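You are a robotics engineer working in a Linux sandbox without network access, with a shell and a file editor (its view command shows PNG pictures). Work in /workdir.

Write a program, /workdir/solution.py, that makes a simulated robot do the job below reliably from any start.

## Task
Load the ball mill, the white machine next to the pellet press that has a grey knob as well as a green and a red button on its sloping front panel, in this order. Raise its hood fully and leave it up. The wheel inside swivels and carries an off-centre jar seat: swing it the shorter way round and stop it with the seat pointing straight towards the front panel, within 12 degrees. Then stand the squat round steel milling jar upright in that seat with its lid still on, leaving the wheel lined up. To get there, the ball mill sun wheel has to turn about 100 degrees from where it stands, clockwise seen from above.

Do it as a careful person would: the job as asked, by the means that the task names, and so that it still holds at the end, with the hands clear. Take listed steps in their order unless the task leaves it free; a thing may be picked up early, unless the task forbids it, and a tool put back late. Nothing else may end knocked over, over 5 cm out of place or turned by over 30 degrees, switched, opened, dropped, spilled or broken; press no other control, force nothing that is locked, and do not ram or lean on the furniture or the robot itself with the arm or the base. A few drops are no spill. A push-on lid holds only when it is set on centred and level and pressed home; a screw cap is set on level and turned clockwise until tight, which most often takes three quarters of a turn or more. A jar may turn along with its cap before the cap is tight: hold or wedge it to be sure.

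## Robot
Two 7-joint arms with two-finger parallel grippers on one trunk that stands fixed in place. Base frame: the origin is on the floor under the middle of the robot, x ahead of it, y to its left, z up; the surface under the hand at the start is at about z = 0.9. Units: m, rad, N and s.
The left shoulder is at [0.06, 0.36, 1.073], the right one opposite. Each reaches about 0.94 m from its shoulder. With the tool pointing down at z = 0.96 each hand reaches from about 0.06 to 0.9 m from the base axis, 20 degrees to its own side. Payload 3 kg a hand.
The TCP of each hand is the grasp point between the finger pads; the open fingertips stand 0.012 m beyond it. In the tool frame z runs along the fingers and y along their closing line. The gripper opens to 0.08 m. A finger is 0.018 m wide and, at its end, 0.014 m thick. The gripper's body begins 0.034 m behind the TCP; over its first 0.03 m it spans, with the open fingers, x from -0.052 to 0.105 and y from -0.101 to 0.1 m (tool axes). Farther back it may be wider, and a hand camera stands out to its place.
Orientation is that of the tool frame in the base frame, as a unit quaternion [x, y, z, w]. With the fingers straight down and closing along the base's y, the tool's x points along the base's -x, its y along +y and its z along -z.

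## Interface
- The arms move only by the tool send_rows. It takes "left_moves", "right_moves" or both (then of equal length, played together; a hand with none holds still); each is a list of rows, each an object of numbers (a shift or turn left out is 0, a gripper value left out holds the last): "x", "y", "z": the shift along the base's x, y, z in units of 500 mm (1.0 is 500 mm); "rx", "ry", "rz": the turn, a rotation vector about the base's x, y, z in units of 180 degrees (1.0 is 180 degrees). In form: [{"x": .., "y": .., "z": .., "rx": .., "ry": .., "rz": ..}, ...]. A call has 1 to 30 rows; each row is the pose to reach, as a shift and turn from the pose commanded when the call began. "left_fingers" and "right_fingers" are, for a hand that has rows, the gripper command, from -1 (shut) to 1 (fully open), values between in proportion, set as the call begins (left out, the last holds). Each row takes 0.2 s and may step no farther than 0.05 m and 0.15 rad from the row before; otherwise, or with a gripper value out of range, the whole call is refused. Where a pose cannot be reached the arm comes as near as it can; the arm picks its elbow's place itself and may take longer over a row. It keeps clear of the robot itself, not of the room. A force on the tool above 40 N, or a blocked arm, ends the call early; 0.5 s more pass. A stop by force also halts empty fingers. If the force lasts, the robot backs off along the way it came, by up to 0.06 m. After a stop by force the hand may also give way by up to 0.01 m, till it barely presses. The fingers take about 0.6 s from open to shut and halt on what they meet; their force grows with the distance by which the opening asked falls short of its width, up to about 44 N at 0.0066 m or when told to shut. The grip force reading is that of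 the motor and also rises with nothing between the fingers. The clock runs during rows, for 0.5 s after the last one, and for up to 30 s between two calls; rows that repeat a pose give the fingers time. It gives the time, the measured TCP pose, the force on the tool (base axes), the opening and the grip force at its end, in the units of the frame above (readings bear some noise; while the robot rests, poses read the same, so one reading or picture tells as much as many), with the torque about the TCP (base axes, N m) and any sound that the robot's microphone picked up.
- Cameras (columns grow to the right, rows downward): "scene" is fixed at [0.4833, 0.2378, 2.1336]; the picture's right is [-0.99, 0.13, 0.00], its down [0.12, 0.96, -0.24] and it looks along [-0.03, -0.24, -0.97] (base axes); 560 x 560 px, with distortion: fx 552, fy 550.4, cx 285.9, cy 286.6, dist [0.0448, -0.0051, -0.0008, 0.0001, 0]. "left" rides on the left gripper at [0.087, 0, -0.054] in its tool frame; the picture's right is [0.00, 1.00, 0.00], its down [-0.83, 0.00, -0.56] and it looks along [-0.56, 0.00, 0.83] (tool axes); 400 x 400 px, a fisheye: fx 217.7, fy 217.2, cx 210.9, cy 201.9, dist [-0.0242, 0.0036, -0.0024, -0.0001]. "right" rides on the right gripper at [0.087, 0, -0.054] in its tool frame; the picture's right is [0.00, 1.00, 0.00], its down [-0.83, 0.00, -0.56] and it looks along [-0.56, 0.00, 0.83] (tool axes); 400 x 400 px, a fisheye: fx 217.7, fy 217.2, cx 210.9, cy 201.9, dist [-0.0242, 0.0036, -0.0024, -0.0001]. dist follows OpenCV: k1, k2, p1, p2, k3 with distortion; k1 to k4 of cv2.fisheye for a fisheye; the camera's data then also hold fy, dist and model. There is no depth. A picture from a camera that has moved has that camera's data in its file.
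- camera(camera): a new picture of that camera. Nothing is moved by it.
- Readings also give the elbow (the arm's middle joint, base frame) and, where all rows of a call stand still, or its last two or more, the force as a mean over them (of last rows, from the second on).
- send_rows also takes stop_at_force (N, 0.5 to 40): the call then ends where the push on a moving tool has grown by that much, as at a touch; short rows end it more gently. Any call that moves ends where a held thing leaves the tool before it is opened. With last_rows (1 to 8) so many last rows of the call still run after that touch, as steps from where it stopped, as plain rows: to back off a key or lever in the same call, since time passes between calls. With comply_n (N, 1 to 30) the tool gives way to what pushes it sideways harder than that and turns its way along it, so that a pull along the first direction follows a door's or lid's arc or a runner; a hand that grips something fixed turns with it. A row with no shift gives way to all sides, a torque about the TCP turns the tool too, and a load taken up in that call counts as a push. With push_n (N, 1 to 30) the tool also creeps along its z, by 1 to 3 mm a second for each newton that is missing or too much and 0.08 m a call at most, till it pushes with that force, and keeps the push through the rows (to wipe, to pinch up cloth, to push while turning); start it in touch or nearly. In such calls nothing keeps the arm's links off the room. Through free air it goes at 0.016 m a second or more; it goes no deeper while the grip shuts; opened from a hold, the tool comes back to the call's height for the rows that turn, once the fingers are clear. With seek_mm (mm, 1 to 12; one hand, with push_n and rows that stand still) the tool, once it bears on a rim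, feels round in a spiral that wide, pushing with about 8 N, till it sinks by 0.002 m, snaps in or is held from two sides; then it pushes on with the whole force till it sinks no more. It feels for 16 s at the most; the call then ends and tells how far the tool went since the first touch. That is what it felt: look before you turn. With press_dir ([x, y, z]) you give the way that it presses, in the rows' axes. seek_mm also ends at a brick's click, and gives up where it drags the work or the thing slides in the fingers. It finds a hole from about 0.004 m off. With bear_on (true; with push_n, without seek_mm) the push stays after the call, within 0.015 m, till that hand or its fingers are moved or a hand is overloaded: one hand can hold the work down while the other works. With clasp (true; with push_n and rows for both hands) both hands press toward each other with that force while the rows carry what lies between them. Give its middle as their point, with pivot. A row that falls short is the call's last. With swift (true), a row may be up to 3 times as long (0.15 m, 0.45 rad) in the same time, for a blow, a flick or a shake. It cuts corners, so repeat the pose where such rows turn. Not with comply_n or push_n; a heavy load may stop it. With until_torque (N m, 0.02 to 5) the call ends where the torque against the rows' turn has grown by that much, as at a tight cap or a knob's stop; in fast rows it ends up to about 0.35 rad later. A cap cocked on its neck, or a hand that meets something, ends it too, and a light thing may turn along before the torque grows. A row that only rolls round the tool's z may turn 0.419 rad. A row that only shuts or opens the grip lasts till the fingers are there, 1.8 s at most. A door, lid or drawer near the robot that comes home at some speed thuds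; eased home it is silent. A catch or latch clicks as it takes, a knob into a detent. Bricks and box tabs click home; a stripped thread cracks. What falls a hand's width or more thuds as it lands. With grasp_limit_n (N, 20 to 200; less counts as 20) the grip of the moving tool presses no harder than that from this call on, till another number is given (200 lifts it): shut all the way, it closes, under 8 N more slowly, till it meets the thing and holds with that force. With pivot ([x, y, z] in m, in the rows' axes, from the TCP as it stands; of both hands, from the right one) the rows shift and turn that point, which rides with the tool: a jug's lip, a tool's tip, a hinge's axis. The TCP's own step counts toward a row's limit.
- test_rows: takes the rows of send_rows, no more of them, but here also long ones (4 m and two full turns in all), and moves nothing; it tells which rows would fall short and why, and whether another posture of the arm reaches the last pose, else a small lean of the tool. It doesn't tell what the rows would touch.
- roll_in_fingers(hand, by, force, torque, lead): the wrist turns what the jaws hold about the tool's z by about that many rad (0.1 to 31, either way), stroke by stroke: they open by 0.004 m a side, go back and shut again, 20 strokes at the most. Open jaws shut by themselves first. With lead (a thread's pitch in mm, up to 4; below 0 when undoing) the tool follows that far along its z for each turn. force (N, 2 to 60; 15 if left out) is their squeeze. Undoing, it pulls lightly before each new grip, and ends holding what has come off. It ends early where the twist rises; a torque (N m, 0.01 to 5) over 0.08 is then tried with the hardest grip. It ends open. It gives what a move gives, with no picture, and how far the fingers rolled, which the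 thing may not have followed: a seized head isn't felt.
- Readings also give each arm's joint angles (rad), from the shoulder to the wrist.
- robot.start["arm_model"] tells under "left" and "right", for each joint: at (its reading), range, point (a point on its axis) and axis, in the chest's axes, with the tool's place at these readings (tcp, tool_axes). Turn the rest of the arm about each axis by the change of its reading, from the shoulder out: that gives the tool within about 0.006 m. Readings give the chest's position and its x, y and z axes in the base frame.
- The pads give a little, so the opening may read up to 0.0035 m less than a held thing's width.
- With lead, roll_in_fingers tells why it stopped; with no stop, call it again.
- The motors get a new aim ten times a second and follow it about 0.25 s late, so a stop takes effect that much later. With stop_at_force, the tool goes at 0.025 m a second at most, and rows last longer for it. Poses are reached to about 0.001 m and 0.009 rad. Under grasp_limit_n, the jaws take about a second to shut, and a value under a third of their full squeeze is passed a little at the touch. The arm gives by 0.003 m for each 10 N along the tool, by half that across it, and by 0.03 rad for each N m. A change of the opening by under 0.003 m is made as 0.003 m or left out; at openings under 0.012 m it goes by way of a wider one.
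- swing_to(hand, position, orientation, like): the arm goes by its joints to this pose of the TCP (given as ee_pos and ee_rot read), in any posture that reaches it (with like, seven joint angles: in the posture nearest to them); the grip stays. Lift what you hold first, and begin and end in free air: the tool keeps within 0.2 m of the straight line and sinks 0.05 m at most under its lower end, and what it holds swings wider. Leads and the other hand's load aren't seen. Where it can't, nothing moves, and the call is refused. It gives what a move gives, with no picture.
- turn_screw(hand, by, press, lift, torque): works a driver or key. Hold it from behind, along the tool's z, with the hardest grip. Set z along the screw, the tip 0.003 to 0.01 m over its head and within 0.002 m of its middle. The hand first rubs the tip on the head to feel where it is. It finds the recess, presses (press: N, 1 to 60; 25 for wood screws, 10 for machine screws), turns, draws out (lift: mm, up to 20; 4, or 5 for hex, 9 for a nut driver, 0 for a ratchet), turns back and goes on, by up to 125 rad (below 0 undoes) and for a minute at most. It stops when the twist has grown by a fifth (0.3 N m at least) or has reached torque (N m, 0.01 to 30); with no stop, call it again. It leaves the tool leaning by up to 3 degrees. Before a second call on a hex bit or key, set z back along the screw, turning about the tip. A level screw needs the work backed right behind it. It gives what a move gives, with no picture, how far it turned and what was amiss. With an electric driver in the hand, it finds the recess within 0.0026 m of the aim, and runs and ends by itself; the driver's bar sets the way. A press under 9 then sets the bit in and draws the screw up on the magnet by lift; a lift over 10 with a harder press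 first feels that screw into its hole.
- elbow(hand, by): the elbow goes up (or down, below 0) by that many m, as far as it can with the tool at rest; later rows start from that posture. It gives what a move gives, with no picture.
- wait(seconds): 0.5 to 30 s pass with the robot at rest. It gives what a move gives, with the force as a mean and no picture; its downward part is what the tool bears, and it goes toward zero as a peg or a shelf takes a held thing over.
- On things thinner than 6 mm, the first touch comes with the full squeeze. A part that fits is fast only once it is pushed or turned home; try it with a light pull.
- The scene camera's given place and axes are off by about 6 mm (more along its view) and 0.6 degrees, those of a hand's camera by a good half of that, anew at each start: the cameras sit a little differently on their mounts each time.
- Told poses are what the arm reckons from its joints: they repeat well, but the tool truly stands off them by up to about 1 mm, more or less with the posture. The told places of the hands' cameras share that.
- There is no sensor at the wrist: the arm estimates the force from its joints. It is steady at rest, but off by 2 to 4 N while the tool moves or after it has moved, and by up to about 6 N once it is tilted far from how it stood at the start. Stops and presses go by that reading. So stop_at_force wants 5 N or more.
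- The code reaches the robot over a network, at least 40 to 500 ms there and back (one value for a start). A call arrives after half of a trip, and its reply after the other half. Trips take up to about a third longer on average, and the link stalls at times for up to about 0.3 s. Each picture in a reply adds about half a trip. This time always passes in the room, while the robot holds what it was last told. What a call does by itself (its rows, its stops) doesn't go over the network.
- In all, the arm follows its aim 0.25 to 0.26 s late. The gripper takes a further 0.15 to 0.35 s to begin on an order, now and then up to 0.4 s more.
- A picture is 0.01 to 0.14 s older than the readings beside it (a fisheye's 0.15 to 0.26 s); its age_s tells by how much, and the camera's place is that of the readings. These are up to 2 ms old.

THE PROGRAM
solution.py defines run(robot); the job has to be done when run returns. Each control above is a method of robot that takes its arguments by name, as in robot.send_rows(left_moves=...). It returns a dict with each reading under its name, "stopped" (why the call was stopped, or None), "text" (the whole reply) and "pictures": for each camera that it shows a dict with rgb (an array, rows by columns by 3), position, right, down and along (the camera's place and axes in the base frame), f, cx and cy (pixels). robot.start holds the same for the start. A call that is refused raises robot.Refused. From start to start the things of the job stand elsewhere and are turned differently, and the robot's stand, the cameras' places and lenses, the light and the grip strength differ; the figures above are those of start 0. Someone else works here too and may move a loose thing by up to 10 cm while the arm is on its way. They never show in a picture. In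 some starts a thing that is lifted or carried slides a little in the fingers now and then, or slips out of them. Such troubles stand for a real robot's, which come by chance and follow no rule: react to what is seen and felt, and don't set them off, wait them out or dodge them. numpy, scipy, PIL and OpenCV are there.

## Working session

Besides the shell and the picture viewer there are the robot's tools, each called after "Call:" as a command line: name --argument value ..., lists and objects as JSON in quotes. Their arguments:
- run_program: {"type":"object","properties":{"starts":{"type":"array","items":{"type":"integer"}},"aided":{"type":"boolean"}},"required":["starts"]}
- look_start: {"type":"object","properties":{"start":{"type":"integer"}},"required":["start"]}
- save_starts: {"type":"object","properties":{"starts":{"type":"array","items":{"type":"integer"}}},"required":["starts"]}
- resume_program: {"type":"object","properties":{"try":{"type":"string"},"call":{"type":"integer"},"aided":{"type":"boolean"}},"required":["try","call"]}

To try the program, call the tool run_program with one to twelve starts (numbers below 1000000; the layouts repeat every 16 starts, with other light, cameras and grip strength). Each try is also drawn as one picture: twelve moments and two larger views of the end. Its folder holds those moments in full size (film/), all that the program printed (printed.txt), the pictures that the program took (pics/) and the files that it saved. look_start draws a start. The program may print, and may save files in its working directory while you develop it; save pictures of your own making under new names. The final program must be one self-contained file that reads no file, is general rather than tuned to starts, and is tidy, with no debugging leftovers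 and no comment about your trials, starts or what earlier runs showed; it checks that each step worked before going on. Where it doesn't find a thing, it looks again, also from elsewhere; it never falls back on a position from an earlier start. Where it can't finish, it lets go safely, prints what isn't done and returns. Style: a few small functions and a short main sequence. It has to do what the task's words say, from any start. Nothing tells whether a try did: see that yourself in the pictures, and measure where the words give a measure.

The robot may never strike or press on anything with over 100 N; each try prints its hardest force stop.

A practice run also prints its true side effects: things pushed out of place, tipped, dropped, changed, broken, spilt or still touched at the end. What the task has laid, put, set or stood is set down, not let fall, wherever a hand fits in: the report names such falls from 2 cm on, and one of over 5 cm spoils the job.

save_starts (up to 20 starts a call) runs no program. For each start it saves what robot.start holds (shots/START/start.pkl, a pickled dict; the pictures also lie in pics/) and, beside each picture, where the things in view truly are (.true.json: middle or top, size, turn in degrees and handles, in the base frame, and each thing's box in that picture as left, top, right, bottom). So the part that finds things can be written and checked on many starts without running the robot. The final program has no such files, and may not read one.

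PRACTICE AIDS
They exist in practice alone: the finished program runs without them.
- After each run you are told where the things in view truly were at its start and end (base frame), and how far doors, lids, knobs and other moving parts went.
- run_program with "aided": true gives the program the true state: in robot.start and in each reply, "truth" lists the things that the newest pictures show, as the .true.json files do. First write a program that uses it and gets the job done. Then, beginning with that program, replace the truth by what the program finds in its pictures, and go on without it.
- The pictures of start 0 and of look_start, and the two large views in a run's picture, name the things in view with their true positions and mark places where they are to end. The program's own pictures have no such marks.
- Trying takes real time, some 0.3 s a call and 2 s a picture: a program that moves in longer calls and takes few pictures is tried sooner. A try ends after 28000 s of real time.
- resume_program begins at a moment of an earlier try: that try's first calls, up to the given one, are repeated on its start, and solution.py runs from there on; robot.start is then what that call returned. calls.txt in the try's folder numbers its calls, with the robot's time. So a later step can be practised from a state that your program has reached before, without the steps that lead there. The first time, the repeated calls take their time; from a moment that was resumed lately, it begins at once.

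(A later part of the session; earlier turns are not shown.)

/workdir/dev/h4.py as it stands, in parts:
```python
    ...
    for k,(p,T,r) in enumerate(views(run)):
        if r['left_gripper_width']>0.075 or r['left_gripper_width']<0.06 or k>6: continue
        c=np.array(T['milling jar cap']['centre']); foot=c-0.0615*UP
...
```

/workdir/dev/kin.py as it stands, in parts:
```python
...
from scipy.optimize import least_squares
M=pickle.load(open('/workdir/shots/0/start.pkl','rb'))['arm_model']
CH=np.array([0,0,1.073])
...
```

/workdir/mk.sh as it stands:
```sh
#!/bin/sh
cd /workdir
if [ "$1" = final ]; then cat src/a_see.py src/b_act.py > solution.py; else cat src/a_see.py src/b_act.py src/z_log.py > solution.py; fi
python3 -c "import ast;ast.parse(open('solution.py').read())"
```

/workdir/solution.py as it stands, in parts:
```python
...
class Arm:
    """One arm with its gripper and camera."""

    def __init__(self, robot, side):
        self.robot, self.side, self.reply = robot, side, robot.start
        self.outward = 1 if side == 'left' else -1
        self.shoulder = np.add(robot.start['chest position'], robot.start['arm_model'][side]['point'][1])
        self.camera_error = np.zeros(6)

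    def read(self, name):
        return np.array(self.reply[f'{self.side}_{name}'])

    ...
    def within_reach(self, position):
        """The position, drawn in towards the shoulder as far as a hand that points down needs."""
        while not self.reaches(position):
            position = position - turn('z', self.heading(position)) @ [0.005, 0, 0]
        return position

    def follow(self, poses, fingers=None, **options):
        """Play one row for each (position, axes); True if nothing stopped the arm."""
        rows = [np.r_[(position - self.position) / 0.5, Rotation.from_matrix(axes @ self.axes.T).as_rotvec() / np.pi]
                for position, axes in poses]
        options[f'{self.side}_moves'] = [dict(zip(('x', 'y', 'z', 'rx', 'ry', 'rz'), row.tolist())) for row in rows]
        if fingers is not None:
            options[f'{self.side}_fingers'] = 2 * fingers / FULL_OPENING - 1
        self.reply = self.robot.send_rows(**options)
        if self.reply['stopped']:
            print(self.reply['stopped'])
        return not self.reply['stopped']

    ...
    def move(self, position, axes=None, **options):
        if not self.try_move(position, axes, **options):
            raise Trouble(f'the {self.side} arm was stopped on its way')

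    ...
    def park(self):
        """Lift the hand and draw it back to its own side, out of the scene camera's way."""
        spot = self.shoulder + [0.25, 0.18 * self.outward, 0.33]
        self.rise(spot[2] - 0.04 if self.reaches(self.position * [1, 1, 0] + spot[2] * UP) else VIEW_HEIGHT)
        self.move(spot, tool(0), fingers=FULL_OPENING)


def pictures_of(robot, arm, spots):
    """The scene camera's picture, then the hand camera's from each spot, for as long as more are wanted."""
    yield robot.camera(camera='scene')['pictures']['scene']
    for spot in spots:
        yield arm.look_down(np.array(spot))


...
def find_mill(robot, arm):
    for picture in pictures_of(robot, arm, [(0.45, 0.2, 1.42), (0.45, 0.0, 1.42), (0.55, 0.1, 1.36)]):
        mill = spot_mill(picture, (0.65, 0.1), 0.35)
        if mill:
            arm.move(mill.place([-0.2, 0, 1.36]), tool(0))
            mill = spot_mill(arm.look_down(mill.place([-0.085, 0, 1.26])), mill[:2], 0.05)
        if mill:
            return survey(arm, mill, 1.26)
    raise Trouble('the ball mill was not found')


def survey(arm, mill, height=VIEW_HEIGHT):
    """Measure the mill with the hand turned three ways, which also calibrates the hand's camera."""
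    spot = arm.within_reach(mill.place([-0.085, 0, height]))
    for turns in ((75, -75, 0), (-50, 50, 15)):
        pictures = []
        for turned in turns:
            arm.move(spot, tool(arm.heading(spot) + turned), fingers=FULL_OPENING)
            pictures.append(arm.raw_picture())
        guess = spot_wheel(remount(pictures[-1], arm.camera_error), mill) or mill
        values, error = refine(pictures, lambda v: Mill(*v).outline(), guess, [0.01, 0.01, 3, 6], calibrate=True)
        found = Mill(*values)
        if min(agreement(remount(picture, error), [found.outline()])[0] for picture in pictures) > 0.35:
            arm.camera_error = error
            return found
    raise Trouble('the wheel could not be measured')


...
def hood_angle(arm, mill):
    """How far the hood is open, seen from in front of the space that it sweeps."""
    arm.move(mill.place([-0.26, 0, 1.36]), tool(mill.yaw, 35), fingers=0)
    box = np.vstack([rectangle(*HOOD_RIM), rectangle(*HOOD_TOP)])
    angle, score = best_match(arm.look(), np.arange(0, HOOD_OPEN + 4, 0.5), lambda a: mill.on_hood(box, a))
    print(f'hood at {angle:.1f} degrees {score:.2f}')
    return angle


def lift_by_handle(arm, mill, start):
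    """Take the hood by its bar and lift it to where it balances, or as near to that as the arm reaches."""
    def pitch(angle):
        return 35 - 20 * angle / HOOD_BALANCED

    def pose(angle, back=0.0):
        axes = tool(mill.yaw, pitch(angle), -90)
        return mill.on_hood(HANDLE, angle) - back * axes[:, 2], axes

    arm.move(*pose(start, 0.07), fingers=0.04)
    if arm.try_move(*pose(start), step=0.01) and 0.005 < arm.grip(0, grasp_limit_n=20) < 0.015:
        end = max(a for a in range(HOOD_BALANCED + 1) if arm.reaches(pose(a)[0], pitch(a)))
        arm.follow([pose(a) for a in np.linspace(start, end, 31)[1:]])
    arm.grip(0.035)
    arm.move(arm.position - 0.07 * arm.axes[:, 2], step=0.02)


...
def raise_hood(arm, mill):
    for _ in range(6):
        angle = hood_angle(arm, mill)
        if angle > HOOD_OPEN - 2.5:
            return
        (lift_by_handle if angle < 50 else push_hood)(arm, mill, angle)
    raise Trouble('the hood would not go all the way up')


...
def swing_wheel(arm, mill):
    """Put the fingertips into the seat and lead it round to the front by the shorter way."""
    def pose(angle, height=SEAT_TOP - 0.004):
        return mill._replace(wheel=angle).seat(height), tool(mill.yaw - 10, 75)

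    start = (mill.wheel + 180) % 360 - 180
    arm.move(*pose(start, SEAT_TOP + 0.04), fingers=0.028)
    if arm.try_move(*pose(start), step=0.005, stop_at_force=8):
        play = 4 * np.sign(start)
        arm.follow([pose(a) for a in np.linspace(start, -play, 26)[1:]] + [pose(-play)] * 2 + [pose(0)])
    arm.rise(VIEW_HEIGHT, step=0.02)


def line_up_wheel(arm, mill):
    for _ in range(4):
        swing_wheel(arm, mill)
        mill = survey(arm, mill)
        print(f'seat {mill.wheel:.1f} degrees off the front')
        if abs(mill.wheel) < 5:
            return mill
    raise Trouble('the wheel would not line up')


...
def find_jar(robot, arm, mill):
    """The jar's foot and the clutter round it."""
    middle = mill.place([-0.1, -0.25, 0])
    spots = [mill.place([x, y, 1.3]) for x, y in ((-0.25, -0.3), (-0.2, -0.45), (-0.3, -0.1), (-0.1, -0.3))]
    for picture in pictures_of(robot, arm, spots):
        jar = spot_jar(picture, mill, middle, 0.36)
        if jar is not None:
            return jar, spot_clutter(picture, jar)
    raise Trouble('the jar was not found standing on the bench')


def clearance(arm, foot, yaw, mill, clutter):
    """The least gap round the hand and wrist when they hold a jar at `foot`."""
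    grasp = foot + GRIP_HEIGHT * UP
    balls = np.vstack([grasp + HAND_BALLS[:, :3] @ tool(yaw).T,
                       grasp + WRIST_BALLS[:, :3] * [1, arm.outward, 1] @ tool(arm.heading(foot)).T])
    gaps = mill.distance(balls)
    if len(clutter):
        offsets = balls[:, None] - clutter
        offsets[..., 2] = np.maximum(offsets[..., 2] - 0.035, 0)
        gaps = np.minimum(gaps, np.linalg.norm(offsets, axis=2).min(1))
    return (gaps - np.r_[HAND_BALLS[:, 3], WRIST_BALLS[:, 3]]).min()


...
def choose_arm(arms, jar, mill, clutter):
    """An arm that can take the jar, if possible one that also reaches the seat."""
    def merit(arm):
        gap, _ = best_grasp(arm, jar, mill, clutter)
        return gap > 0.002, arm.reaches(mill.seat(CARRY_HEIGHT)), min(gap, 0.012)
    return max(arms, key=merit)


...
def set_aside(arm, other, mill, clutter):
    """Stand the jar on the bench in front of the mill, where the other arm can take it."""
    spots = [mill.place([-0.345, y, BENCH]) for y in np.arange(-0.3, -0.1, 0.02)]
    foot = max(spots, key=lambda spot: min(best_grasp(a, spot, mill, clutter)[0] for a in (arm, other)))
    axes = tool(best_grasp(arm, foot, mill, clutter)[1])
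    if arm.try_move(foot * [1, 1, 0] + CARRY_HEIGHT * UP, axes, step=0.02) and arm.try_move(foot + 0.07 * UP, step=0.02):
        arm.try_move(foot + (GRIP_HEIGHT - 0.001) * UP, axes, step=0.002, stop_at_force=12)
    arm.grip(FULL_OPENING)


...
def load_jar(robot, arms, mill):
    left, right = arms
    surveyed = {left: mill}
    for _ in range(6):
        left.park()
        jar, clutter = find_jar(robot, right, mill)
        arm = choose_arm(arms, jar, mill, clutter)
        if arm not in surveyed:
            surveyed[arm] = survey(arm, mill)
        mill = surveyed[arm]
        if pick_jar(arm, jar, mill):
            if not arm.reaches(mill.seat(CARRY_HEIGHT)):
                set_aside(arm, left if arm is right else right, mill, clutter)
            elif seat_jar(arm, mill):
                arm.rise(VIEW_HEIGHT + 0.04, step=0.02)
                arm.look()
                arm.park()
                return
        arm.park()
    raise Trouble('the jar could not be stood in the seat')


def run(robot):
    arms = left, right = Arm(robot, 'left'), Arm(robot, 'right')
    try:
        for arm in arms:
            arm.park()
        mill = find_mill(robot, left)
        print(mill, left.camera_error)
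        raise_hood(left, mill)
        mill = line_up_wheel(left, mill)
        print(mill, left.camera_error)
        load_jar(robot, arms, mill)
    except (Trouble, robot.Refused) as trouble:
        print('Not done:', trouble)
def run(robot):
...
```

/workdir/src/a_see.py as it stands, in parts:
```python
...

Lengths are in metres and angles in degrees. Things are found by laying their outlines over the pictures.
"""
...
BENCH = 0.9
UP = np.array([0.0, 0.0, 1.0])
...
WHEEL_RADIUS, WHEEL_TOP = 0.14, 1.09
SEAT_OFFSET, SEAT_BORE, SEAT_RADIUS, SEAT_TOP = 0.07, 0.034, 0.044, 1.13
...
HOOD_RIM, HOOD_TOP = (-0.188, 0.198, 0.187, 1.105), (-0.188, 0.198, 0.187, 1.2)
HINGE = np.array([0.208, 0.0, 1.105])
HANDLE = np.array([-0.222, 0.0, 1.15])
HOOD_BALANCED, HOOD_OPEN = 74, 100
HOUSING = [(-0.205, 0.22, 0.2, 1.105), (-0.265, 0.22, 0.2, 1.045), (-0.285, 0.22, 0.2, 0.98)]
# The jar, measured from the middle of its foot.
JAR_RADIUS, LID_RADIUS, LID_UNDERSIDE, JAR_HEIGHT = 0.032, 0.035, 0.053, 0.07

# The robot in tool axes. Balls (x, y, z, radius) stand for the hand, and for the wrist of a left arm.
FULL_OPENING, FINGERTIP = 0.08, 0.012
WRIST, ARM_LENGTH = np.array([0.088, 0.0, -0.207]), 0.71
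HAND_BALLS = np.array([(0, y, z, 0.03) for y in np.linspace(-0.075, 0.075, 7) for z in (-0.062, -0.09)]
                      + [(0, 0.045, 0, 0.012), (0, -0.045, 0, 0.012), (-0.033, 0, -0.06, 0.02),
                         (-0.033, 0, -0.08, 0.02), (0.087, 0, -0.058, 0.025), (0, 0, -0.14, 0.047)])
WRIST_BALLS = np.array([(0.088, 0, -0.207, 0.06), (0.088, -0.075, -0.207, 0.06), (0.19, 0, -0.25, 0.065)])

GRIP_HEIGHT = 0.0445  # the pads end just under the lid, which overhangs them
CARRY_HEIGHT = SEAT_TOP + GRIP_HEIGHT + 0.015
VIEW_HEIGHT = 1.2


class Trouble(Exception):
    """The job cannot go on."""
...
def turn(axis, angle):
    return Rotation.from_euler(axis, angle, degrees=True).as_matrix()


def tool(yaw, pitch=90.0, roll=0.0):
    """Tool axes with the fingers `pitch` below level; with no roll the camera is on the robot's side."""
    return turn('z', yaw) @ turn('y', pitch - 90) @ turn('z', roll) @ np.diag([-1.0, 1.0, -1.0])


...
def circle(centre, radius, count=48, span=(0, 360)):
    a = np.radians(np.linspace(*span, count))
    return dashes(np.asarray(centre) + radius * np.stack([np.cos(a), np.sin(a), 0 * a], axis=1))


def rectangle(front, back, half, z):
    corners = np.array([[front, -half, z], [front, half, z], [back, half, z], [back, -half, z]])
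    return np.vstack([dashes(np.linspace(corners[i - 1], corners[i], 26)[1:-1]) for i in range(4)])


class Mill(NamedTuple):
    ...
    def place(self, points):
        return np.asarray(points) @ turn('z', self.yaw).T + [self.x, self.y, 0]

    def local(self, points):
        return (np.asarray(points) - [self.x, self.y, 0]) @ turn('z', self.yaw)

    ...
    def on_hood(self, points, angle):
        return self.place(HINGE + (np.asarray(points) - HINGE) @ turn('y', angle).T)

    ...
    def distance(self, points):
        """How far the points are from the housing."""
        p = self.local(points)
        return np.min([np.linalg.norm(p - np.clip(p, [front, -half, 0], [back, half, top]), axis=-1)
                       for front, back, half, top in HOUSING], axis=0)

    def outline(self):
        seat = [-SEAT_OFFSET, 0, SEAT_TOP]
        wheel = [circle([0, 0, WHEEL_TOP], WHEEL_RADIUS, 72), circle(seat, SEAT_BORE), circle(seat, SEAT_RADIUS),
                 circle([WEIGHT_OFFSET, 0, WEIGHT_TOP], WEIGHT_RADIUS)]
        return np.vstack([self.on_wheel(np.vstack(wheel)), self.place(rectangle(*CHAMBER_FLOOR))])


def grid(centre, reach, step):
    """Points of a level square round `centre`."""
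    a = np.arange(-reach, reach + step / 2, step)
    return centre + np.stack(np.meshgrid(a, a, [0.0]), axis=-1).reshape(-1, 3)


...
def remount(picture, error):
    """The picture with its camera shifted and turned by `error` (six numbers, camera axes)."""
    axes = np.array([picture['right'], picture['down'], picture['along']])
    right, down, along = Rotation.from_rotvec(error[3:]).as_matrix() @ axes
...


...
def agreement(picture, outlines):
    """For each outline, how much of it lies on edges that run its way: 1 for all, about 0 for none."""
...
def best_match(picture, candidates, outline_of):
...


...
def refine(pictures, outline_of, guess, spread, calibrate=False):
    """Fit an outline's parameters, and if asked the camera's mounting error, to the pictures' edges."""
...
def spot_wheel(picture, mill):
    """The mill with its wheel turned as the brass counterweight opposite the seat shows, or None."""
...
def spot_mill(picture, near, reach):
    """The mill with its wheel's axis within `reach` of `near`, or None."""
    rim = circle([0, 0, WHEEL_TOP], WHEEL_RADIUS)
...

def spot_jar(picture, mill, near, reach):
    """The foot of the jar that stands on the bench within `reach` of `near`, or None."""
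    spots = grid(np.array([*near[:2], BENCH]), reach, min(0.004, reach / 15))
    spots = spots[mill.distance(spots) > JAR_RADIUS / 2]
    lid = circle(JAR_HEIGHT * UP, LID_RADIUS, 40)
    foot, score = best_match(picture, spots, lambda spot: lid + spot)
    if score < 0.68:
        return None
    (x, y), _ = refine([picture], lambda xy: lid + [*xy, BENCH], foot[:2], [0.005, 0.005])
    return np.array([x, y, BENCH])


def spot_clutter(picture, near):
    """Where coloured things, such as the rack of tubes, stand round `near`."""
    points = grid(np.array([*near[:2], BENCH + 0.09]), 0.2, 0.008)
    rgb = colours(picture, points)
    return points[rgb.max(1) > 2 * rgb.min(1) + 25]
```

```bash
cd /workdir && cp -r src src_v1 && python3 - <<'E'
s=open('src/a_see.py').read()
s=s.replace("""JAR_RADIUS, LID_RADIUS, LID_UNDERSIDE, JAR_HEIGHT = 0.032, 0.035, 0.053, 0.07
""","""JAR_RADIUS, MOUTH_RADIUS, LID_RADIUS = 0.032, 0.0265, 0.035
FOOT_BEVEL, MOUTH_HEIGHT, JAR_HEIGHT = 0.005, 0.053, 0.07
""")
s=s.replace("""GRIP_HEIGHT = 0.0445  # the pads end just under the lid, which overhangs them
CARRY_HEIGHT = SEAT_TOP + GRIP_HEIGHT + 0.015
""","""BODY_GRIP = 0.0445  # height of the TCP over the jar's foot with the pads just under the lid
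LID_GRIP = MOUTH_HEIGHT + FINGERTIP + 0.0015  # and with the fingertips just over the mouth
CARRY_HEIGHT = SEAT_TOP + BODY_GRIP + 0.015
""")
s=s.replace("""    def outline(self):
        seat =""","""    def ground(self, points):
        \"\"\"The points dropped onto what a jar would stand on there: the wheel or the bench.\"\"\"
        on_wheel = np.linalg.norm(self.local(points)[..., :2], axis=-1, keepdims=True) < WHEEL_RADIUS
        return points * [1, 1, 0] + np.where(on_wheel, WHEEL_TOP, BENCH) * UP

    def outline(self):
        seat =""")
a=s.index("def spot_jar"); b=s.index("def spot_clutter")
s=s[:a]+'''def spot_jar(picture, mill, near, reach, lidded=True):
    """The foot of the upright jar within `reach` of `near`, known by its lid or by its open mouth, or None."""
    top = circle(JAR_HEIGHT * UP, LID_RADIUS, 40) if lidded else circle(MOUTH_HEIGHT * UP, MOUTH_RADIUS, 40)
    spots = mill.ground(grid(near, reach, min(0.004, reach / 15)))
    spots = spots[(spots[:, 2] > BENCH) | (mill.distance(spots) > JAR_RADIUS / 2)]
    foot, score = best_match(picture, spots, lambda spot: top + spot)
    print('spot', lidded, foot, round(score, 2))
    if score < 0.68:
        return None
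    (x, y), _ = refine([picture], lambda xy: top + [*xy, foot[2]], foot[:2], [0.005, 0.005])
    return np.array([x, y, foot[2]])


def spot_held_foot(picture, tcp, axes):
    """Where the foot of the held jar is from the TCP: it may have slid or swung between the pads."""
    facing = (-55, 55)
    shape = np.vstack([circle(JAR_HEIGHT * UP, LID_RADIUS), circle((MOUTH_HEIGHT + 0.0015) * UP, LID_RADIUS, 24, facing),
                       circle(FOOT_BEVEL * UP, JAR_RADIUS, 24, facing)])

    def held(points, forward, down, swing):
        return tcp + ([forward, 0, down] + ((points - BODY_GRIP * UP) * [1, -1, -1]) @ turn('y', swing).T) @ axes.T

    poses = np.array([(x, z, 0) for x in np.arange(-0.01, 0.0101, 0.001) for z in np.arange(-0.002, 0.0051, 0.001)])
    guess, score = best_match(picture, poses, lambda pose: held(shape, *pose))
    pose, _ = refine([picture], lambda pose: held(shape, *pose), guess, [0.002, 0.002, 1.5])
    print('held', pose, guess, round(score, 2))
    return held(np.zeros(3), *pose) - tcp


'''+s[b:]
open('src/a_see.py','w').write(s)
E
cat > src/b_act.py <<'E'


# ---------------------------------------------------------------- arms

class Arm:
    """One arm with its gripper and camera."""

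    def __init__(self, robot, side):
        self.robot, self.side, self.reply = robot, side, robot.start
        self.outward = 1 if side == 'left' else -1
        self.shoulder = np.add(robot.start['chest position'], robot.start['arm_model'][side]['point'][1])
        self.camera_error = np.zeros(6)
        self.taken_from = None

    def read(self, name):
        return np.array(self.reply[f'{self.side}_{name}'])

    @property
    def position(self):
        return self.read('ee_pos')

    @property
    def axes(self):
        return Rotation.from_quat(self.read('ee_rot')).as_matrix()

    def heading(self, position):
        away = position - self.shoulder
        return np.degrees(np.arctan2(away[1], away[0]))

    def reaches(self, position, pitch=90.0):
        wrist = position + tool(self.heading(position), pitch) @ WRIST
        return np.linalg.norm(wrist - self.shoulder) < ARM_LENGTH

    def within_reach(self, position):
        """The position, drawn in towards the shoulder as far as a hand that points down needs."""
        while not self.reaches(position):
            position = position - turn('z', self.heading(position)) @ [0.005, 0, 0]
        return position

    def rows(self, poses):
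        rows = [np.r_[(position - self.position) / 0.5, Rotation.from_matrix(axes @ self.axes.T).as_rotvec() / np.pi]
                for position, axes in poses]
        return {f'{self.side}_moves': [dict(zip(('x', 'y', 'z', 'rx', 'ry', 'rz'), row.tolist())) for row in rows]}

    def can_follow(self, poses):
        return 'every row is in reach' in self.robot.test_rows(**self.rows(poses))['text']

    def follow(self, poses, fingers=None, **options):
        """Play one row for each (position, axes); True if nothing stopped the arm."""
        if fingers is not None:
            options[f'{self.side}_fingers'] = 2 * fingers / FULL_OPENING - 1
        self.reply = self.robot.send_rows(**self.rows(poses), **options)
        if self.reply['stopped'] or self.reply.get('heard'):
            print(self.reply['stopped'], self.reply.get('heard'))
        return not self.reply['stopped']

    def try_move(self, position, axes=None, step=0.04, **options):
        """Go straight to a pose; True if the hand got there unhindered."""
        axes = self.axes if axes is None else axes
        for _ in range(6):
            shift, spin = position - self.position, Rotation.from_matrix(axes @ self.axes.T).as_rotvec()
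            count = int(max(np.linalg.norm(shift) / step, np.linalg.norm(spin) / 0.12)) + 1
            poses = [(self.position + shift * part, Rotation.from_rotvec(spin * part).as_matrix() @ self.axes)
                     for part in np.arange(1, count + 1)[:25] / count]
            if not self.follow(poses, **options):
                return False
            if count == len(poses):
                break
        return np.linalg.norm(position - self.position) < 0.005

    def move(self, position, axes=None, **options):
        """Go through free air to a pose, or as near to it as the arm can."""
        self.try_move(position, axes, **options)
        if self.reply['stopped']:
            raise Trouble(f'the {self.side} arm was stopped on its way')

    def rise(self, height, **options):
        self.move(self.within_reach(np.r_[self.position[:2], max(height, self.position[2])]), **options)

    def raise_elbow(self):
        self.reply = self.robot.elbow(hand=self.side, by=0.3)

    def grip(self, opening, **options):
        self.follow([(self.position, self.axes)] * 4, fingers=opening, **options)

    def holds(self, width):
        return abs(self.read('gripper_width') + 0.0005 - width) < 0.003

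    def raw_picture(self):
        self.reply = self.robot.wait(seconds=0.5)
        return self.robot.camera(camera=self.side)['pictures'][self.side]

    def look(self):
        return remount(self.raw_picture(), self.camera_error)

    def look_down(self, position):
        position = self.within_reach(position)
        self.move(position, tool(self.heading(position)))
        return self.look()

    def park(self):
        """Lift the hand and draw it back to its own side, out of the scene camera's way."""
        spot = self.shoulder + [0.25, 0.18 * self.outward, 0.33]
        if np.linalg.norm(spot - self.position) > 0.01:
            self.rise(spot[2] - 0.04 if self.reaches(np.r_[self.position[:2], spot[2]]) else VIEW_HEIGHT)
            self.move(spot, tool(0))


def pictures_of(robot, arm, spots):
    """The scene camera's picture, then the hand camera's from each spot, for as long as more are wanted."""
    yield robot.camera(camera='scene')['pictures']['scene']
    for spot in spots:
        yield arm.look_down(np.array(spot))


# ---------------------------------------------------------------- finding the mill

def find_mill(robot, arm):
    for picture in pictures_of(robot, arm, [(0.45, 0.2, 1.42), (0.45, 0.0, 1.42), (0.55, 0.1, 1.36)]):
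        mill = spot_mill(picture, (0.65, 0.1), 0.35)
        if mill:
            arm.move(mill.place([-0.2, 0, 1.36]), tool(0))
            mill = spot_mill(arm.look_down(mill.place([-0.085, 0, 1.26])), mill[:2], 0.05)
        if mill:
            return survey(arm, mill, 1.26)
    raise Trouble('the ball mill was not found')


def survey(arm, mill, height=VIEW_HEIGHT):
    """Measure the mill with the hand turned three ways, which also calibrates the hand's camera."""
    spot = arm.within_reach(mill.place([-0.085, 0, height]))
    for turns in ((75, -75, 0), (-50, 50, 15)):
        pictures = []
        for turned in turns:
            arm.move(spot, tool(arm.heading(spot) + turned), fingers=FULL_OPENING)
            pictures.append(arm.raw_picture())
        guess = spot_wheel(remount(pictures[-1], arm.camera_error), mill) or mill
        values, error = refine(pictures, lambda v: Mill(*v).outline(), guess, [0.01, 0.01, 3, 6], calibrate=True)
        found = Mill(*values)
        scores = [agreement(remount(picture, error), [found.outline()])[0] for picture in pictures]
        print('survey', arm.side, values, error, np.round(scores, 2))
        if min(scores) > 0.35:
            arm.camera_error = error
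            return found
    raise Trouble('the wheel could not be measured')


# ---------------------------------------------------------------- the hood

def hood_angle(arm, mill):
    """How far the hood is open, seen from in front of the space that it sweeps."""
    arm.move(mill.place([-0.26, 0, 1.36]), tool(mill.yaw, 35), fingers=0)
    box = np.vstack([rectangle(*HOOD_RIM), rectangle(*HOOD_TOP)])
    angle, score = best_match(arm.look(), np.arange(0, HOOD_OPEN + 4, 0.5), lambda a: mill.on_hood(box, a))
    print(f'hood at {angle:.1f} degrees {score:.2f}')
    return angle


def lift_by_handle(arm, mill, start):
    """Take the hood by its bar and lift it to where it balances, or as near to that as the arm reaches."""
    def pitch(angle):
        return 35 - 20 * angle / HOOD_BALANCED

    def pose(angle, back=0.0):
        axes = tool(mill.yaw, pitch(angle), -90)
        return mill.on_hood(HANDLE, angle) - back * axes[:, 2], axes

    arm.move(*pose(start, 0.07), fingers=0.04)
    if arm.try_move(*pose(start), step=0.01):
        arm.grip(0, grasp_limit_n=20)
    if arm.holds(HANDLE_WIDTH):
        end = max(a for a in range(HOOD_BALANCED + 1) if arm.reaches(pose(a)[0], pitch(a)))
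        arm.follow([pose(a) for a in np.linspace(start, end, 31)[1:]])
        reached = min(range(end + 1), key=lambda a: np.linalg.norm(pose(a)[0] - arm.position))
        if reached < HOOD_STAYS:
            arm.follow([pose(a) for a in np.linspace(reached, 0, 31)[1:]])
    arm.grip(0.035)
    arm.move(arm.position - 0.07 * arm.axes[:, 2], step=0.02)


def push_hood(arm, mill, start):
    """The handle goes out of reach, so ease the hood on by its side's rim; True if its stop was felt."""
    rim = np.array([0.0, HOOD_RIM[2] - 0.004, HOOD_RIM[3]])

    def pose(angle):
        axes = tool(mill.yaw, 20)
        return mill.on_hood(rim, angle) - 0.018 * axes[:, 2], axes

    start = min(start, HOOD_OPEN - 3)
    arm.move(*pose(start - 12), fingers=0)
    arm.move(*pose(start - 6), step=0.01)
    felt = (arm.follow([pose(a) for a in np.linspace(start - 6, HOOD_OPEN - 3, 26)[1:]])
            and not arm.follow([pose(a) for a in np.linspace(HOOD_OPEN - 3, HOOD_OPEN + 5, 26)[1:]], stop_at_force=10))
    arm.move(arm.position - 0.05 * arm.axes[:, 2])
    return felt


def raise_hood(arm, mill):
    at_stop = False
    for _ in range(7):
        angle = hood_angle(arm, mill)
        if at_stop and angle > HOOD_OPEN - 6:
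            return
        if angle < HOOD_STAYS - 5:
            lift_by_handle(arm, mill, angle)
        else:
            at_stop = push_hood(arm, mill, angle)
    raise Trouble('the hood would not go all the way up')


# ---------------------------------------------------------------- the wheel

def swing_wheel(arm, mill):
    """Put the fingertips into the seat and lead it round to the front by the shorter way."""
    def pose(angle, height=SEAT_TOP - 0.004):
        return mill._replace(wheel=angle).seat(height), tool(mill.yaw - 10, 75)

    start = (mill.wheel + 180) % 360 - 180
    arm.move(*pose(start, SEAT_TOP + 0.04), fingers=0.028)
    if arm.try_move(*pose(start), step=0.005, stop_at_force=8):
        play = 4 * np.sign(start)
        arm.follow([pose(a) for a in np.linspace(start, -play, 26)[1:]] + [pose(-play)] * 2 + [pose(0)])
    arm.rise(VIEW_HEIGHT, step=0.02)


def line_up_wheel(arm, mill):
    for _ in range(5):
        if abs(mill.wheel) < 5:
            return mill
        swing_wheel(arm, mill)
        mill = survey(arm, mill)
    raise Trouble('the wheel would not line up')


# ---------------------------------------------------------------- reaching the jar

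def find_jar(robot, arm, mill, lidded=True):
    """The jar's foot and the clutter round it."""
    spots = [mill.place([x, y, 1.3]) for x, y in ((-0.25, -0.3), (-0.2, -0.45), (-0.3, -0.1), (-0.1, -0.1))]
    for picture in pictures_of(robot, arm, spots):
        jar = spot_jar(picture, mill, mill.place([-0.1, -0.2, 0]), 0.4, lidded)
        if jar is not None:
            return jar, spot_clutter(picture, jar)
    raise Trouble('the jar was not found standing upright')


def clearance(arm, foot, yaw, mill, clutter):
    """The least gap round the hand and wrist when they hold a jar at `foot`."""
    grasp = foot + BODY_GRIP * UP
    balls = np.vstack([grasp + HAND_BALLS[:, :3] @ tool(yaw).T,
                       grasp + WRIST_BALLS[:, :3] * [1, arm.outward, 1] @ tool(arm.heading(foot)).T])
    gaps = mill.distance(balls)
    if len(clutter):
        offsets = balls[:, None] - clutter
        offsets[..., 2] = np.maximum(offsets[..., 2] - 0.035, 0)
        gaps = np.minimum(gaps, np.linalg.norm(offsets, axis=2).min(1))
    return (gaps - np.r_[HAND_BALLS[:, 3], WRIST_BALLS[:, 3]]).min()


def best_grasp(arm, foot, mill, clutter, tested=True):
    """The gap and the hand's axes for the roomiest grasp at `foot`; plenty of room counts as 0.03."""
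    yaws = arm.heading(foot) + np.array(sorted(range(-100, 101, 5), key=abs))
    gaps = np.array([min(clearance(arm, foot, yaw, mill, clutter), 0.03) for yaw in yaws])
    if arm.reaches(foot + 0.15 * UP):
        for k in np.argsort(-gaps, kind='stable')[:24:3]:
            if not tested or arm.can_follow([(foot + height * UP, tool(yaws[k])) for height in (0.15, BODY_GRIP)]):
                return gaps[k], tool(yaws[k])
    return -1.0, None


def choose_arm(arms, jar, mill, clutter):
    """An arm that can take the jar, if possible one that also reaches the seat."""
    def merit(arm):
        gap, _ = best_grasp(arm, jar, mill, clutter)
        return gap > 0.002, arm.reaches(mill.seat(CARRY_HEIGHT)), min(gap, 0.012)
    return max(arms, key=merit)


def hover(arm, mill, near, lidded=True):
    """Bring the hand over the jar, looking as it goes; the jar's foot and the hand's axes, or None twice."""
    picture = arm.look_down(near * [1, 1, 0] + max(VIEW_HEIGHT + 0.03, near[2] + 0.16) * UP)
    jar = spot_jar(picture, mill, near, 0.14, lidded)
    gap, axes = (-1.0, None) if jar is None else best_grasp(arm, jar, mill, spot_clutter(picture, jar))
    print('grasp', arm.side, jar, gap)
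    if gap < 0:
        return None, None
    arm.move(arm.within_reach(np.r_[jar[:2], max(jar[2] + 0.15, VIEW_HEIGHT - 0.03)]), axes)
    arm.raise_elbow()
    arm.move(jar + 0.15 * UP, axes)
    return spot_jar(arm.look(), mill, jar, 0.02, lidded), axes


def close_on(arm, foot, axes, height):
    """Lower the open fingers round the jar and shut them `height` over its foot."""
    arm.move(foot + 0.11 * UP, axes, fingers=FULL_OPENING)
    if arm.try_move(foot + height * UP, axes, step=0.004, stop_at_force=8):
        arm.grip(0, grasp_limit_n=200)


# ---------------------------------------------------------------- moving the jar

def carry(arm, position, axes):
    """Move with the jar; a jolt as it slides stops the arm, which then grips afresh. False once it is lost."""
    for _ in range(3):
        if not arm.holds(2 * JAR_RADIUS):
            return False
        if arm.try_move(position, axes, step=0.02, fingers=0):
            return arm.holds(2 * JAR_RADIUS)
    return False


def pick_jar(arm, mill, near):
    """Take the jar by its body and lift it higher than the mill's rim."""
    jar, axes = hover(arm, mill, near)
    if jar is None:
        return False
    close_on(arm, jar, axes, BODY_GRIP)
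    if not arm.holds(2 * JAR_RADIUS):
        arm.grip(FULL_OPENING)
        return False
    arm.taken_from = jar, axes
    return (carry(arm, np.r_[jar[:2], min(jar[2] + 0.15, CARRY_HEIGHT)], axes)
            and carry(arm, arm.within_reach(np.r_[jar[:2], CARRY_HEIGHT]), axes))


def set_down(arm, foot, axes):
    """Stand the jar at `foot` and open the fingers."""
    path = [np.r_[arm.position[:2], CARRY_HEIGHT], np.r_[foot[:2], CARRY_HEIGHT], foot + (BODY_GRIP + 0.015) * UP]
    if all(carry(arm, arm.within_reach(position), axes) for position in path):
        arm.try_move(foot + (BODY_GRIP - 0.001) * UP, axes, step=0.0015, stop_at_force=14)
        arm.grip(FULL_OPENING)


def hand_over(arm, arms, mill, clutter):
    """Stand the jar on the bench in front of the mill, where the other arm can take it."""
    spots = [mill.place([-0.345, y, BENCH]) for y in np.arange(-0.3, -0.1, 0.02)]
    foot = max(spots, key=lambda spot: min(best_grasp(a, spot, mill, clutter, tested=False)[0] for a in arms))
    gap, axes = best_grasp(arm, foot, mill, clutter)
    if gap > 0:
        set_down(arm, foot, axes)


def seat_jar(arm, mill):
    """Lower the jar into the seat until the fingertips are nearly on its rim, and let go."""
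    axes = tool(arm.heading(mill.seat(0)))
    if not carry(arm, mill.seat(CARRY_HEIGHT), axes):
        return
    for nudge in NUDGES:
        foot = spot_held_foot(arm.look(), arm.position, arm.axes)
        aim = mill.seat(0) + (axes @ nudge - foot) * [1, 1, 0]
        if not carry(arm, aim + (SEAT_TOP + BODY_GRIP + 0.007) * UP, axes):
            return
        arm.try_move(aim + (SEAT_TOP + FINGERTIP + 0.0015) * UP, axes, step=0.0015, stop_at_force=10)
        if arm.holds(2 * JAR_RADIUS) and arm.position[2] < SEAT_TOP + FINGERTIP + 0.008:
            return arm.grip(FULL_OPENING)
        if not carry(arm, aim + CARRY_HEIGHT * UP, axes):
            return


def press_lid(arm, jar, axes):
    """Press the held lid on the jar's mouth, feeling round the middle until it snaps home."""
    for nudge in NUDGES:
        aim = jar + axes @ nudge
        arm.move(arm.position * [1, 1, 0] + (jar[2] + LID_GRIP + 0.004) * UP, axes)
        arm.move(aim + (LID_GRIP + 0.004) * UP, axes)
        arm.try_move(aim + (LID_GRIP - 0.016) * UP, axes, step=0.001, stop_at_force=36)
        if 'snap' in str(arm.reply.get('heard')):
            return True
    return False


def replace_lid(robot, arm, mill):
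    """The jar has slipped out and left its lid in the fingers: lay the lid on it again and press it home."""
    jar, axes = hover(arm, mill, mill.ground(arm.position), lidded=False)
    if jar is None:
        arm.park()
        jar, axes = hover(arm, mill, find_jar(robot, arm, mill, lidded=False)[0], lidded=False)
    if jar is None:
        raise Trouble('the jar slipped out from under its lid and cannot be reached')
    arm.move(jar + (LID_GRIP + 0.015) * UP, axes)
    arm.try_move(jar + LID_GRIP * UP, axes, step=0.002, stop_at_force=8)
    arm.grip(FULL_OPENING)
    arm.move(jar + 0.15 * UP, axes)
    lid = spot_jar(arm.look(), mill, jar, 0.03)
    if lid is not None:
        close_on(arm, lid, axes, LID_GRIP)
    home = arm.holds(2 * LID_RADIUS) and press_lid(arm, jar, axes)
    arm.move(arm.position * [1, 1, 0] + (jar[2] + LID_GRIP) * UP, axes)
    arm.grip(FULL_OPENING)
    if not home:
        raise Trouble('the lid came off as the jar slipped and would not go back on')


def jar_is_seated(arm, mill):
    arm.rise(VIEW_HEIGHT + 0.03, step=0.02)
    jar = spot_jar(arm.look(), mill, mill.seat(0), 0.02)
    if jar is None:
        return False
    x, y, _ = mill.local(jar)
    print('seated', jar, np.degrees(np.arctan2(-y, -x)))
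    if abs(np.degrees(np.arctan2(-y, -x))) > 10:
        raise Trouble('the wheel turned as the jar went in')
    return True


def load_jar(robot, arms, mill):
    left, right = arms
    for _ in range(7):
        left.park()
        jar, clutter = find_jar(robot, right, mill)
        arm = choose_arm(arms, jar, mill, clutter)
        if arm is left:
            right.park()
        elif not arm.camera_error.any():
            mill = survey(arm, mill)
        if pick_jar(arm, mill, jar):
            if arm.reaches(mill.seat(CARRY_HEIGHT)):
                seat_jar(arm, mill)
            else:
                hand_over(arm, arms, mill, clutter)
        if arm.holds(2 * JAR_RADIUS):
            set_down(arm, *arm.taken_from)
        if arm.holds(LID_ALONE):
            replace_lid(robot, arm, mill)
        if mill.ground(arm.position)[2] > BENCH and jar_is_seated(arm, mill):
            return arm.park()
        arm.park()
        mill = line_up_wheel(left, survey(left, mill))
    raise Trouble('the jar could not be stood in the seat')


def run(robot):
    arms = left, right = Arm(robot, 'left'), Arm(robot, 'right')
    try:
        for arm in arms:
            arm.park()
        mill = find_mill(robot, left)
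        raise_hood(left, mill)
        mill = line_up_wheel(left, mill)
        load_jar(robot, arms, mill)
        print('Done')
    except (Trouble, robot.Refused) as trouble:
        print('Not done:', trouble)
E
python3 - <<'E'
s=open('/workdir/src/a_see.py').read()
s=s.replace("HANDLE = np.array([-0.222, 0.0, 1.15])\nHOOD_BALANCED, HOOD_OPEN = 74, 100","HANDLE, HANDLE_WIDTH = np.array([-0.222, 0.0, 1.15]), 0.01\nHOOD_STAYS, HOOD_BALANCED, HOOD_OPEN = 55, 74, 100")
s=s.replace("VIEW_HEIGHT = 1.2\n","""VIEW_HEIGHT = 1.2
LID_ALONE = 0.0555  # the opening at which the fingers hold the lid behind their pads
NUDGES = 0.0022 * np.array([(0, 0, 0), (1, 0, 0), (-1, 0, 0), (0, 1, 0), (0, -1, 0)])
""")
open('/workdir/src/a_see.py','w').write(s)
E
./mk.sh
```

```text
(no output)
```

Call:
run_program --starts '[1,3,6,14]' --aided true

```text
start 1: the program ran to its end; ended at 170 s after 82 calls; force stops 0; side effects: none; picture: runs/030_start1/film.png
truly, at the start (base frame, m): ball mill hood middle [0.614, 0.13, 1.164], turned to -0.0 degrees (shut 0.0, open 100.0); ball mill sun wheel middle [0.61, 0.132, 1.086], turned to 100.0 degrees (shut 0.0, open 360.0); milling jar middle [0.249, -0.13, 0.926], turned -90.0 degrees; ball mill jar seat top [0.622, 0.061, 1.09], turned 10.0 degrees; pellet press pump lever middle [0.561, 0.539, 1.185], turned to -0.0 degrees (shut 0.0, open 38.0); roller mixer front roller middle [0.682, -0.352, 0.97], turned to 0.0 degrees (shut 0.0, open 360.0); ball mill power switch middle [0.36, 0.28, 1.026], turned to -0.0 degrees (shut 0.0, open 36.0); roller mixer rear roller middle [0.718, -0.352, 0.97], turned to 0.0 degrees (shut 0.0, open 360.0); roller mixer motor switch middle [0.599, -0.215, 0.967], turned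 to -0.0 degrees (shut 0.0, open 36.0); bench centrifuge power switch middle [0.454, -0.62, 1.046], turned to -0.0 degrees (shut 0.0, open 36.0); roller mixer middle [0.699, -0.32, 0.955], turned -90.0 degrees; pellet press guard door middle [0.494, 0.703, 1.143], turned to 0.0 degrees (shut 0.0, open 110.0); sealed slurry tube cap middle [0.319, -0.345, 1.012], turned -90.0 degrees; sealed slurry tube cap middle [0.319, -0.395, 1.012], turned -90.0 degrees; ball mill speed knob middle [0.363, 0.19, 1.02], turned to 0.0 degrees (shut 0.0, open 180.0); sealed slurry tube cap middle [0.319, -0.295, 1.012], turned -90.0 degrees
truly, at the end (base frame, m): ball mill hood middle [0.912, 0.13, 1.296], turned to 100.0 degrees (shut 0.0, open 100.0); ball mill sun wheel middle [0.612, 0.13, 1.086], turned to 1.4 degrees (shut 0.0, open 360.0); milling jar middle [0.539, 0.127, 1.117], turned -27.0 degrees; ball mill jar seat top [0.54, 0.128, 1.09], turned -89.0 degrees; pellet press pump lever middle [0.561, 0.539, 1.185], turned to -0.0 degrees (shut 0.0, open 38.0); bench centrifuge power switch middle [0.454, -0.62, 1.046], turned to -0.0 degrees (shut 0.0, open 36.0); sealed slurry tube cap middle [0.319, -0.395, 1.012], turned -90.0 degrees; sealed slurry tube cap middle [0.319, -0.345, 1.012], turned -90.0 degrees; bench centrifuge start button middle [0.449, -0.72, 1.016], slid to -0.0 (shut 0.0, open 0.003)
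truly, parts that move: ball mill hood turns from 0 (shut) to 100 (open) degrees: -0 at the start, -0 to 100 on the way, 100 at the end; ball mill sun wheel turns from 0 (shut) to 360 (open) degrees: 100 at the start, 1.4 to 100 on the way, 1.4 at the end; pellet press pump lever turns from 0 (shut) to 38 (open) degrees: -0 at the start, -0 to -0 on the way, -0 at the end; roller mixer front roller turns from 0 (shut) to 360 (open) degrees: 0 at the start, 0 to 0 on the way, 0 at the end; ball mill power switch turns from 0 (shut) to 36 (open) degrees: -0 at the start, -0 to -0 on the way, -0 at the end; roller mixer rear roller turns from 0 (shut) to 360 (open) degrees: 0 at the start, 0 to 0 on the way, 0 at the end; roller mixer motor switch turns from 0 (shut) to 36 (open) degrees: -0 at the start, -0 to -0 on the way, -0 at the end; bench centrifuge power switch turns from 0 (shut) to 36 (open) degrees: -0 at the start, -0 to -0 on the way, -0 at the end

start 3: the program ran to its end; ended at 289 s after 155 calls; force stops 0; side effects: none; picture: runs/030_start3/film.png
truly, at the start (base frame, m): ball mill hood middle [0.714, 0.23, 1.164], turned to -0.0 degrees (shut 0.0, open 100.0); ball mill sun wheel middle [0.71, 0.232, 1.086], turned to 100.0 degrees (shut 0.0, open 360.0); milling jar middle [0.41, -0.133, 0.926], turned -90.0 degrees; ball mill jar seat top [0.722, 0.161, 1.09], turned 10.0 degrees; ball mill power switch middle [0.46, 0.38, 1.026], turned to -0.0 degrees (shut 0.0, open 36.0); bench centrifuge power switch middle [0.554, -0.52, 1.046], turned to -0.0 degrees (shut 0.0, open 36.0); sealed slurry tube cap middle [0.48, -0.348, 1.012], turned -90.0 degrees; sealed slurry tube cap middle [0.48, -0.398, 1.012], turned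 -90.0 degrees; ball mill speed knob middle [0.463, 0.29, 1.02], turned to 0.0 degrees (shut 0.0, open 180.0); sealed slurry tube cap middle [0.48, -0.298, 1.012], turned -90.0 degrees; pellet press pump lever middle [0.661, 0.639, 1.185], turned to -0.0 degrees (shut 0.0, open 38.0); sealed slurry tube middle [0.48, -0.348, 0.955], turned -90.0 degrees; sealed slurry tube middle [0.48, -0.398, 0.955], turned -90.0 degrees; sealed slurry tube middle [0.48, -0.298, 0.955], turned -90.0 degrees; ball mill start button middle [0.455, 0.18, 0.998], slid to -0.0 (shut 0.0, open 0.003); bench centrifuge start button middle [0.549, -0.62, 1.016], slid to -0.0 (shut 0.0, open 0.003)
truly, at the end (base frame, m): ball mill hood middle [1.012, 0.23, 1.296], turned to 100.0 degrees (shut 0.0, open 100.0); ball mill sun wheel middle [0.712, 0.23, 1.086], turned to 2.3 degrees (shut 0.0, open 360.0); milling jar middle [0.64, 0.227, 1.116], turned 3.0 degrees; ball mill jar seat top [0.64, 0.227, 1.09], turned -88.0 degrees; pellet press pump lever middle [0.661, 0.639, 1.185], turned to -0.0 degrees (shut 0.0, open 38.0); bench centrifuge power switch middle [0.554, -0.52, 1.046], turned to -0.0 degrees (shut 0.0, open 36.0); ball mill power switch middle [0.46, 0.38, 1.026], turned to -0.0 degrees (shut 0.0, open 36.0); sealed slurry tube cap middle [0.48, -0.398, 1.012], turned -90.0 degrees
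truly, parts that move: ball mill hood turns from 0 (shut) to 100 (open) degrees: -0 at the start, -0 to 100 on the way, 100 at the end; ball mill sun wheel turns from 0 (shut) to 360 (open) degrees: 100 at the start, 2.2 to 100 on the way, 2.3 at the end; ball mill power switch turns from 0 (shut) to 36 (open) degrees: -0 at the start, -0 to -0 on the way, -0 at the end; bench centrifuge power switch turns from 0 (shut) to 36 (open) degrees: -0 at the start, -0 to -0 on the way, -0 at the end; ball mill speed knob turns from 0 (shut) to 180 (open) degrees: 0 at the start, 0 to 0 on the way, 0 at the end; pellet press pump lever turns from 0 (shut) to 38 (open) degrees: -0 at the start, -0 to -0 on the way, -0 at the end; ball mill start button slides from 0 (shut) to 3 (open) mm: -0 at the start, -0 to -0 on the way, -0 at the end; bench centrifuge start button slides from 0 (shut) to 3 (open) mm: -0 at the start, -0 to -0 on the way, -0 at the end

start 6: the program ran to its end; ended at 334 s after 159 calls; force stops 0; side effects: none; picture: runs/030_start6/film.png
truly, at the start (base frame, m): ball mill hood middle [0.714, 0.08, 1.164], turned to -0.0 degrees (shut 0.0, open 100.0); ball mill sun wheel middle [0.71, 0.082, 1.086], turned to 100.0 degrees (shut 0.0, open 360.0); milling jar middle [0.499, -0.18, 0.926], turned -90.0 degrees; ball mill jar seat top [0.722, 0.011, 1.09], turned 10.0 degrees; pellet press pump lever middle [0.661, 0.489, 1.185], turned to -0.0 degrees (shut 0.0, open 38.0); sealed slurry tube cap middle [0.569, -0.345, 1.012], turned -90.0 degrees; sealed slurry tube cap middle [0.569, -0.395, 1.012], turned -90.0 degrees; sealed slurry tube cap middle [0.569, -0.445, 1.012], turned -90.0 degrees; ball mill power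 switch middle [0.46, 0.23, 1.026], turned to -0.0 degrees (shut 0.0, open 36.0); pellet press guard door middle [0.594, 0.653, 1.143], turned to 0.0 degrees (shut 0.0, open 110.0); sealed slurry tube middle [0.569, -0.345, 0.955], turned -90.0 degrees; sealed slurry tube middle [0.569, -0.395, 0.955], turned -90.0 degrees; sealed slurry tube middle [0.569, -0.445, 0.955], turned -90.0 degrees; roller mixer motor switch middle [0.699, -0.265, 0.967], turned to -0.0 degrees (shut 0.0, open 36.0); ball mill speed knob middle [0.463, 0.14, 1.02], turned to 0.0 degrees (shut 0.0, open 180.0); tube rack middle [0.569, -0.42, 0.925], turned -90.0 degrees
truly, at the end (base frame, m): ball mill hood middle [1.012, 0.08, 1.296], turned to 100.0 degrees (shut 0.0, open 100.0); ball mill sun wheel middle [0.712, 0.08, 1.086], turned to -1.1 degrees (shut 0.0, open 360.0); milling jar middle [0.638, 0.081, 1.116], turned -102.0 degrees; ball mill jar seat top [0.64, 0.081, 1.09], turned -91.0 degrees; pellet press guard door middle [0.594, 0.653, 1.143], turned to 0.0 degrees (shut 0.0, open 110.0); pellet press pump lever middle [0.661, 0.489, 1.185], turned to -0.0 degrees (shut 0.0, open 38.0)
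truly, parts that move: ball mill hood turns from 0 (shut) to 100 (open) degrees: -0 at the start, -0 to 100 on the way, 100 at the end; ball mill sun wheel turns from 0 (shut) to 360 (open) degrees: 100 at the start, -1.1 to 100 on the way, -1.1 at the end; pellet press pump lever turns from 0 (shut) to 38 (open) degrees: -0 at the start, -0 to -0 on the way, -0 at the end; ball mill power switch turns from 0 (shut) to 36 (open) degrees: -0 at the start, -0 to -0 on the way, -0 at the end; pellet press guard door turns from 0 (shut) to 110 (open) degrees: 0 at the start, 0 to 0 on the way, 0 at the end; roller mixer motor switch turns from 0 (shut) to 36 (open) degrees: -0 at the start, -0 to -0 on the way, -0 at the end; ball mill speed knob turns from 0 (shut) to 180 (open) degrees: 0 at the start, 0 to 0 on the way, 0 at the end; roller mixer front roller turns from 0 (shut) to 360 (open) degrees: 0 at the start, 0 to 0 on the way, 0 at the end

start 14: the program ran to its end; ended at 195 s after 81 calls; force stops 0; side effects: none; picture: runs/030_start14/film.png
truly, at the start (base frame, m): ball mill hood middle [0.664, 0.03, 1.164], turned to -0.0 degrees (shut 0.0, open 100.0); ball mill sun wheel middle [0.66, 0.032, 1.086], turned to 100.0 degrees (shut 0.0, open 360.0); milling jar middle [0.36, -0.323, 0.926], turned -90.0 degrees; ball mill jar seat top [0.672, -0.039, 1.09], turned 10.0 degrees; pellet press pump lever middle [0.611, 0.439, 1.185], turned to -0.0 degrees (shut 0.0, open 38.0); pellet press guard door middle [0.544, 0.603, 1.143], turned to 0.0 degrees (shut 0.0, open 110.0); roller mixer motor switch middle [0.649, -0.315, 0.967], turned to -0.0 degrees (shut 0.0, open 36.0); sealed slurry tube cap middle [0.43, -0.488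, 1.012], turned -90.0 degrees; pellet press ram middle [0.65, 0.61, 1.05], slid to -0.0 (shut 0.0, open 0.025); ball mill power switch middle [0.41, 0.18, 1.026], turned to -0.0 degrees (shut 0.0, open 36.0); sealed slurry tube cap middle [0.43, -0.538, 1.012], turned -90.0 degrees; roller mixer front roller middle [0.732, -0.452, 0.97], turned to 0.0 degrees (shut 0.0, open 360.0); pellet press release valve middle [0.52, 0.54, 0.97], turned to -0.0 degrees (shut 0.0, open 180.0); sealed slurry tube cap middle [0.43, -0.588, 1.012], turned -90.0 degrees; roller mixer rear roller middle [0.768, -0.452, 0.97], turned to 0.0 degrees (shut 0.0, open 360.0); sealed slurry tube middle [0.43, -0.488, 0.955], turned -90.0 degrees
truly, at the end (base frame, m): ball mill hood middle [0.962, 0.03, 1.296], turned to 100.0 degrees (shut 0.0, open 100.0); ball mill sun wheel middle [0.662, 0.03, 1.086], turned to 1.5 degrees (shut 0.0, open 360.0); milling jar middle [0.589, 0.028, 1.117], turned -56.0 degrees; ball mill jar seat top [0.59, 0.028, 1.09], turned -89.0 degrees; pellet press guard door middle [0.544, 0.603, 1.143], turned to 0.0 degrees (shut 0.0, open 110.0); pellet press pump lever middle [0.611, 0.439, 1.185], turned to -0.0 degrees (shut 0.0, open 38.0); sealed slurry tube cap middle [0.43, -0.538, 1.012], turned -90.0 degrees; sealed slurry tube cap middle [0.43, -0.588, 1.012], turned -90.0 degrees; sealed slurry tube cap middle [0.43, -0.488, 1.012], turned -90.0 degrees; bench centrifuge power switch middle [0.504, -0.72, 1.046], turned to -0.0 degrees (shut 0.0, open 36.0)
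truly, parts that move: ball mill hood turns from 0 (shut) to 100 (open) degrees: -0 at the start, -0 to 100 on the way, 100 at the end; ball mill sun wheel turns from 0 (shut) to 360 (open) degrees: 100 at the start, 1.5 to 100 on the way, 1.5 at the end; pellet press pump lever turns from 0 (shut) to 38 (open) degrees: -0 at the start, -0 to -0 on the way, -0 at the end; pellet press guard door turns from 0 (shut) to 110 (open) degrees: 0 at the start, 0 to 0 on the way, 0 at the end; roller mixer motor switch turns from 0 (shut) to 36 (open) degrees: -0 at the start, -0 to -0 on the way, -0 at the end; pellet press ram slides from 0 (shut) to 25 (open) mm: -0 at the start, -0 to -0 on the way, -0 at the end; ball mill power switch turns from 0 (shut) to 36 (open) degrees: -0 at the start, -0 to -0 on the way, -0 at the end; roller mixer front roller turns from 0 (shut) to 360 (open) degrees: 0 at the start, 0 to 0 on the way, 0 at the end
```

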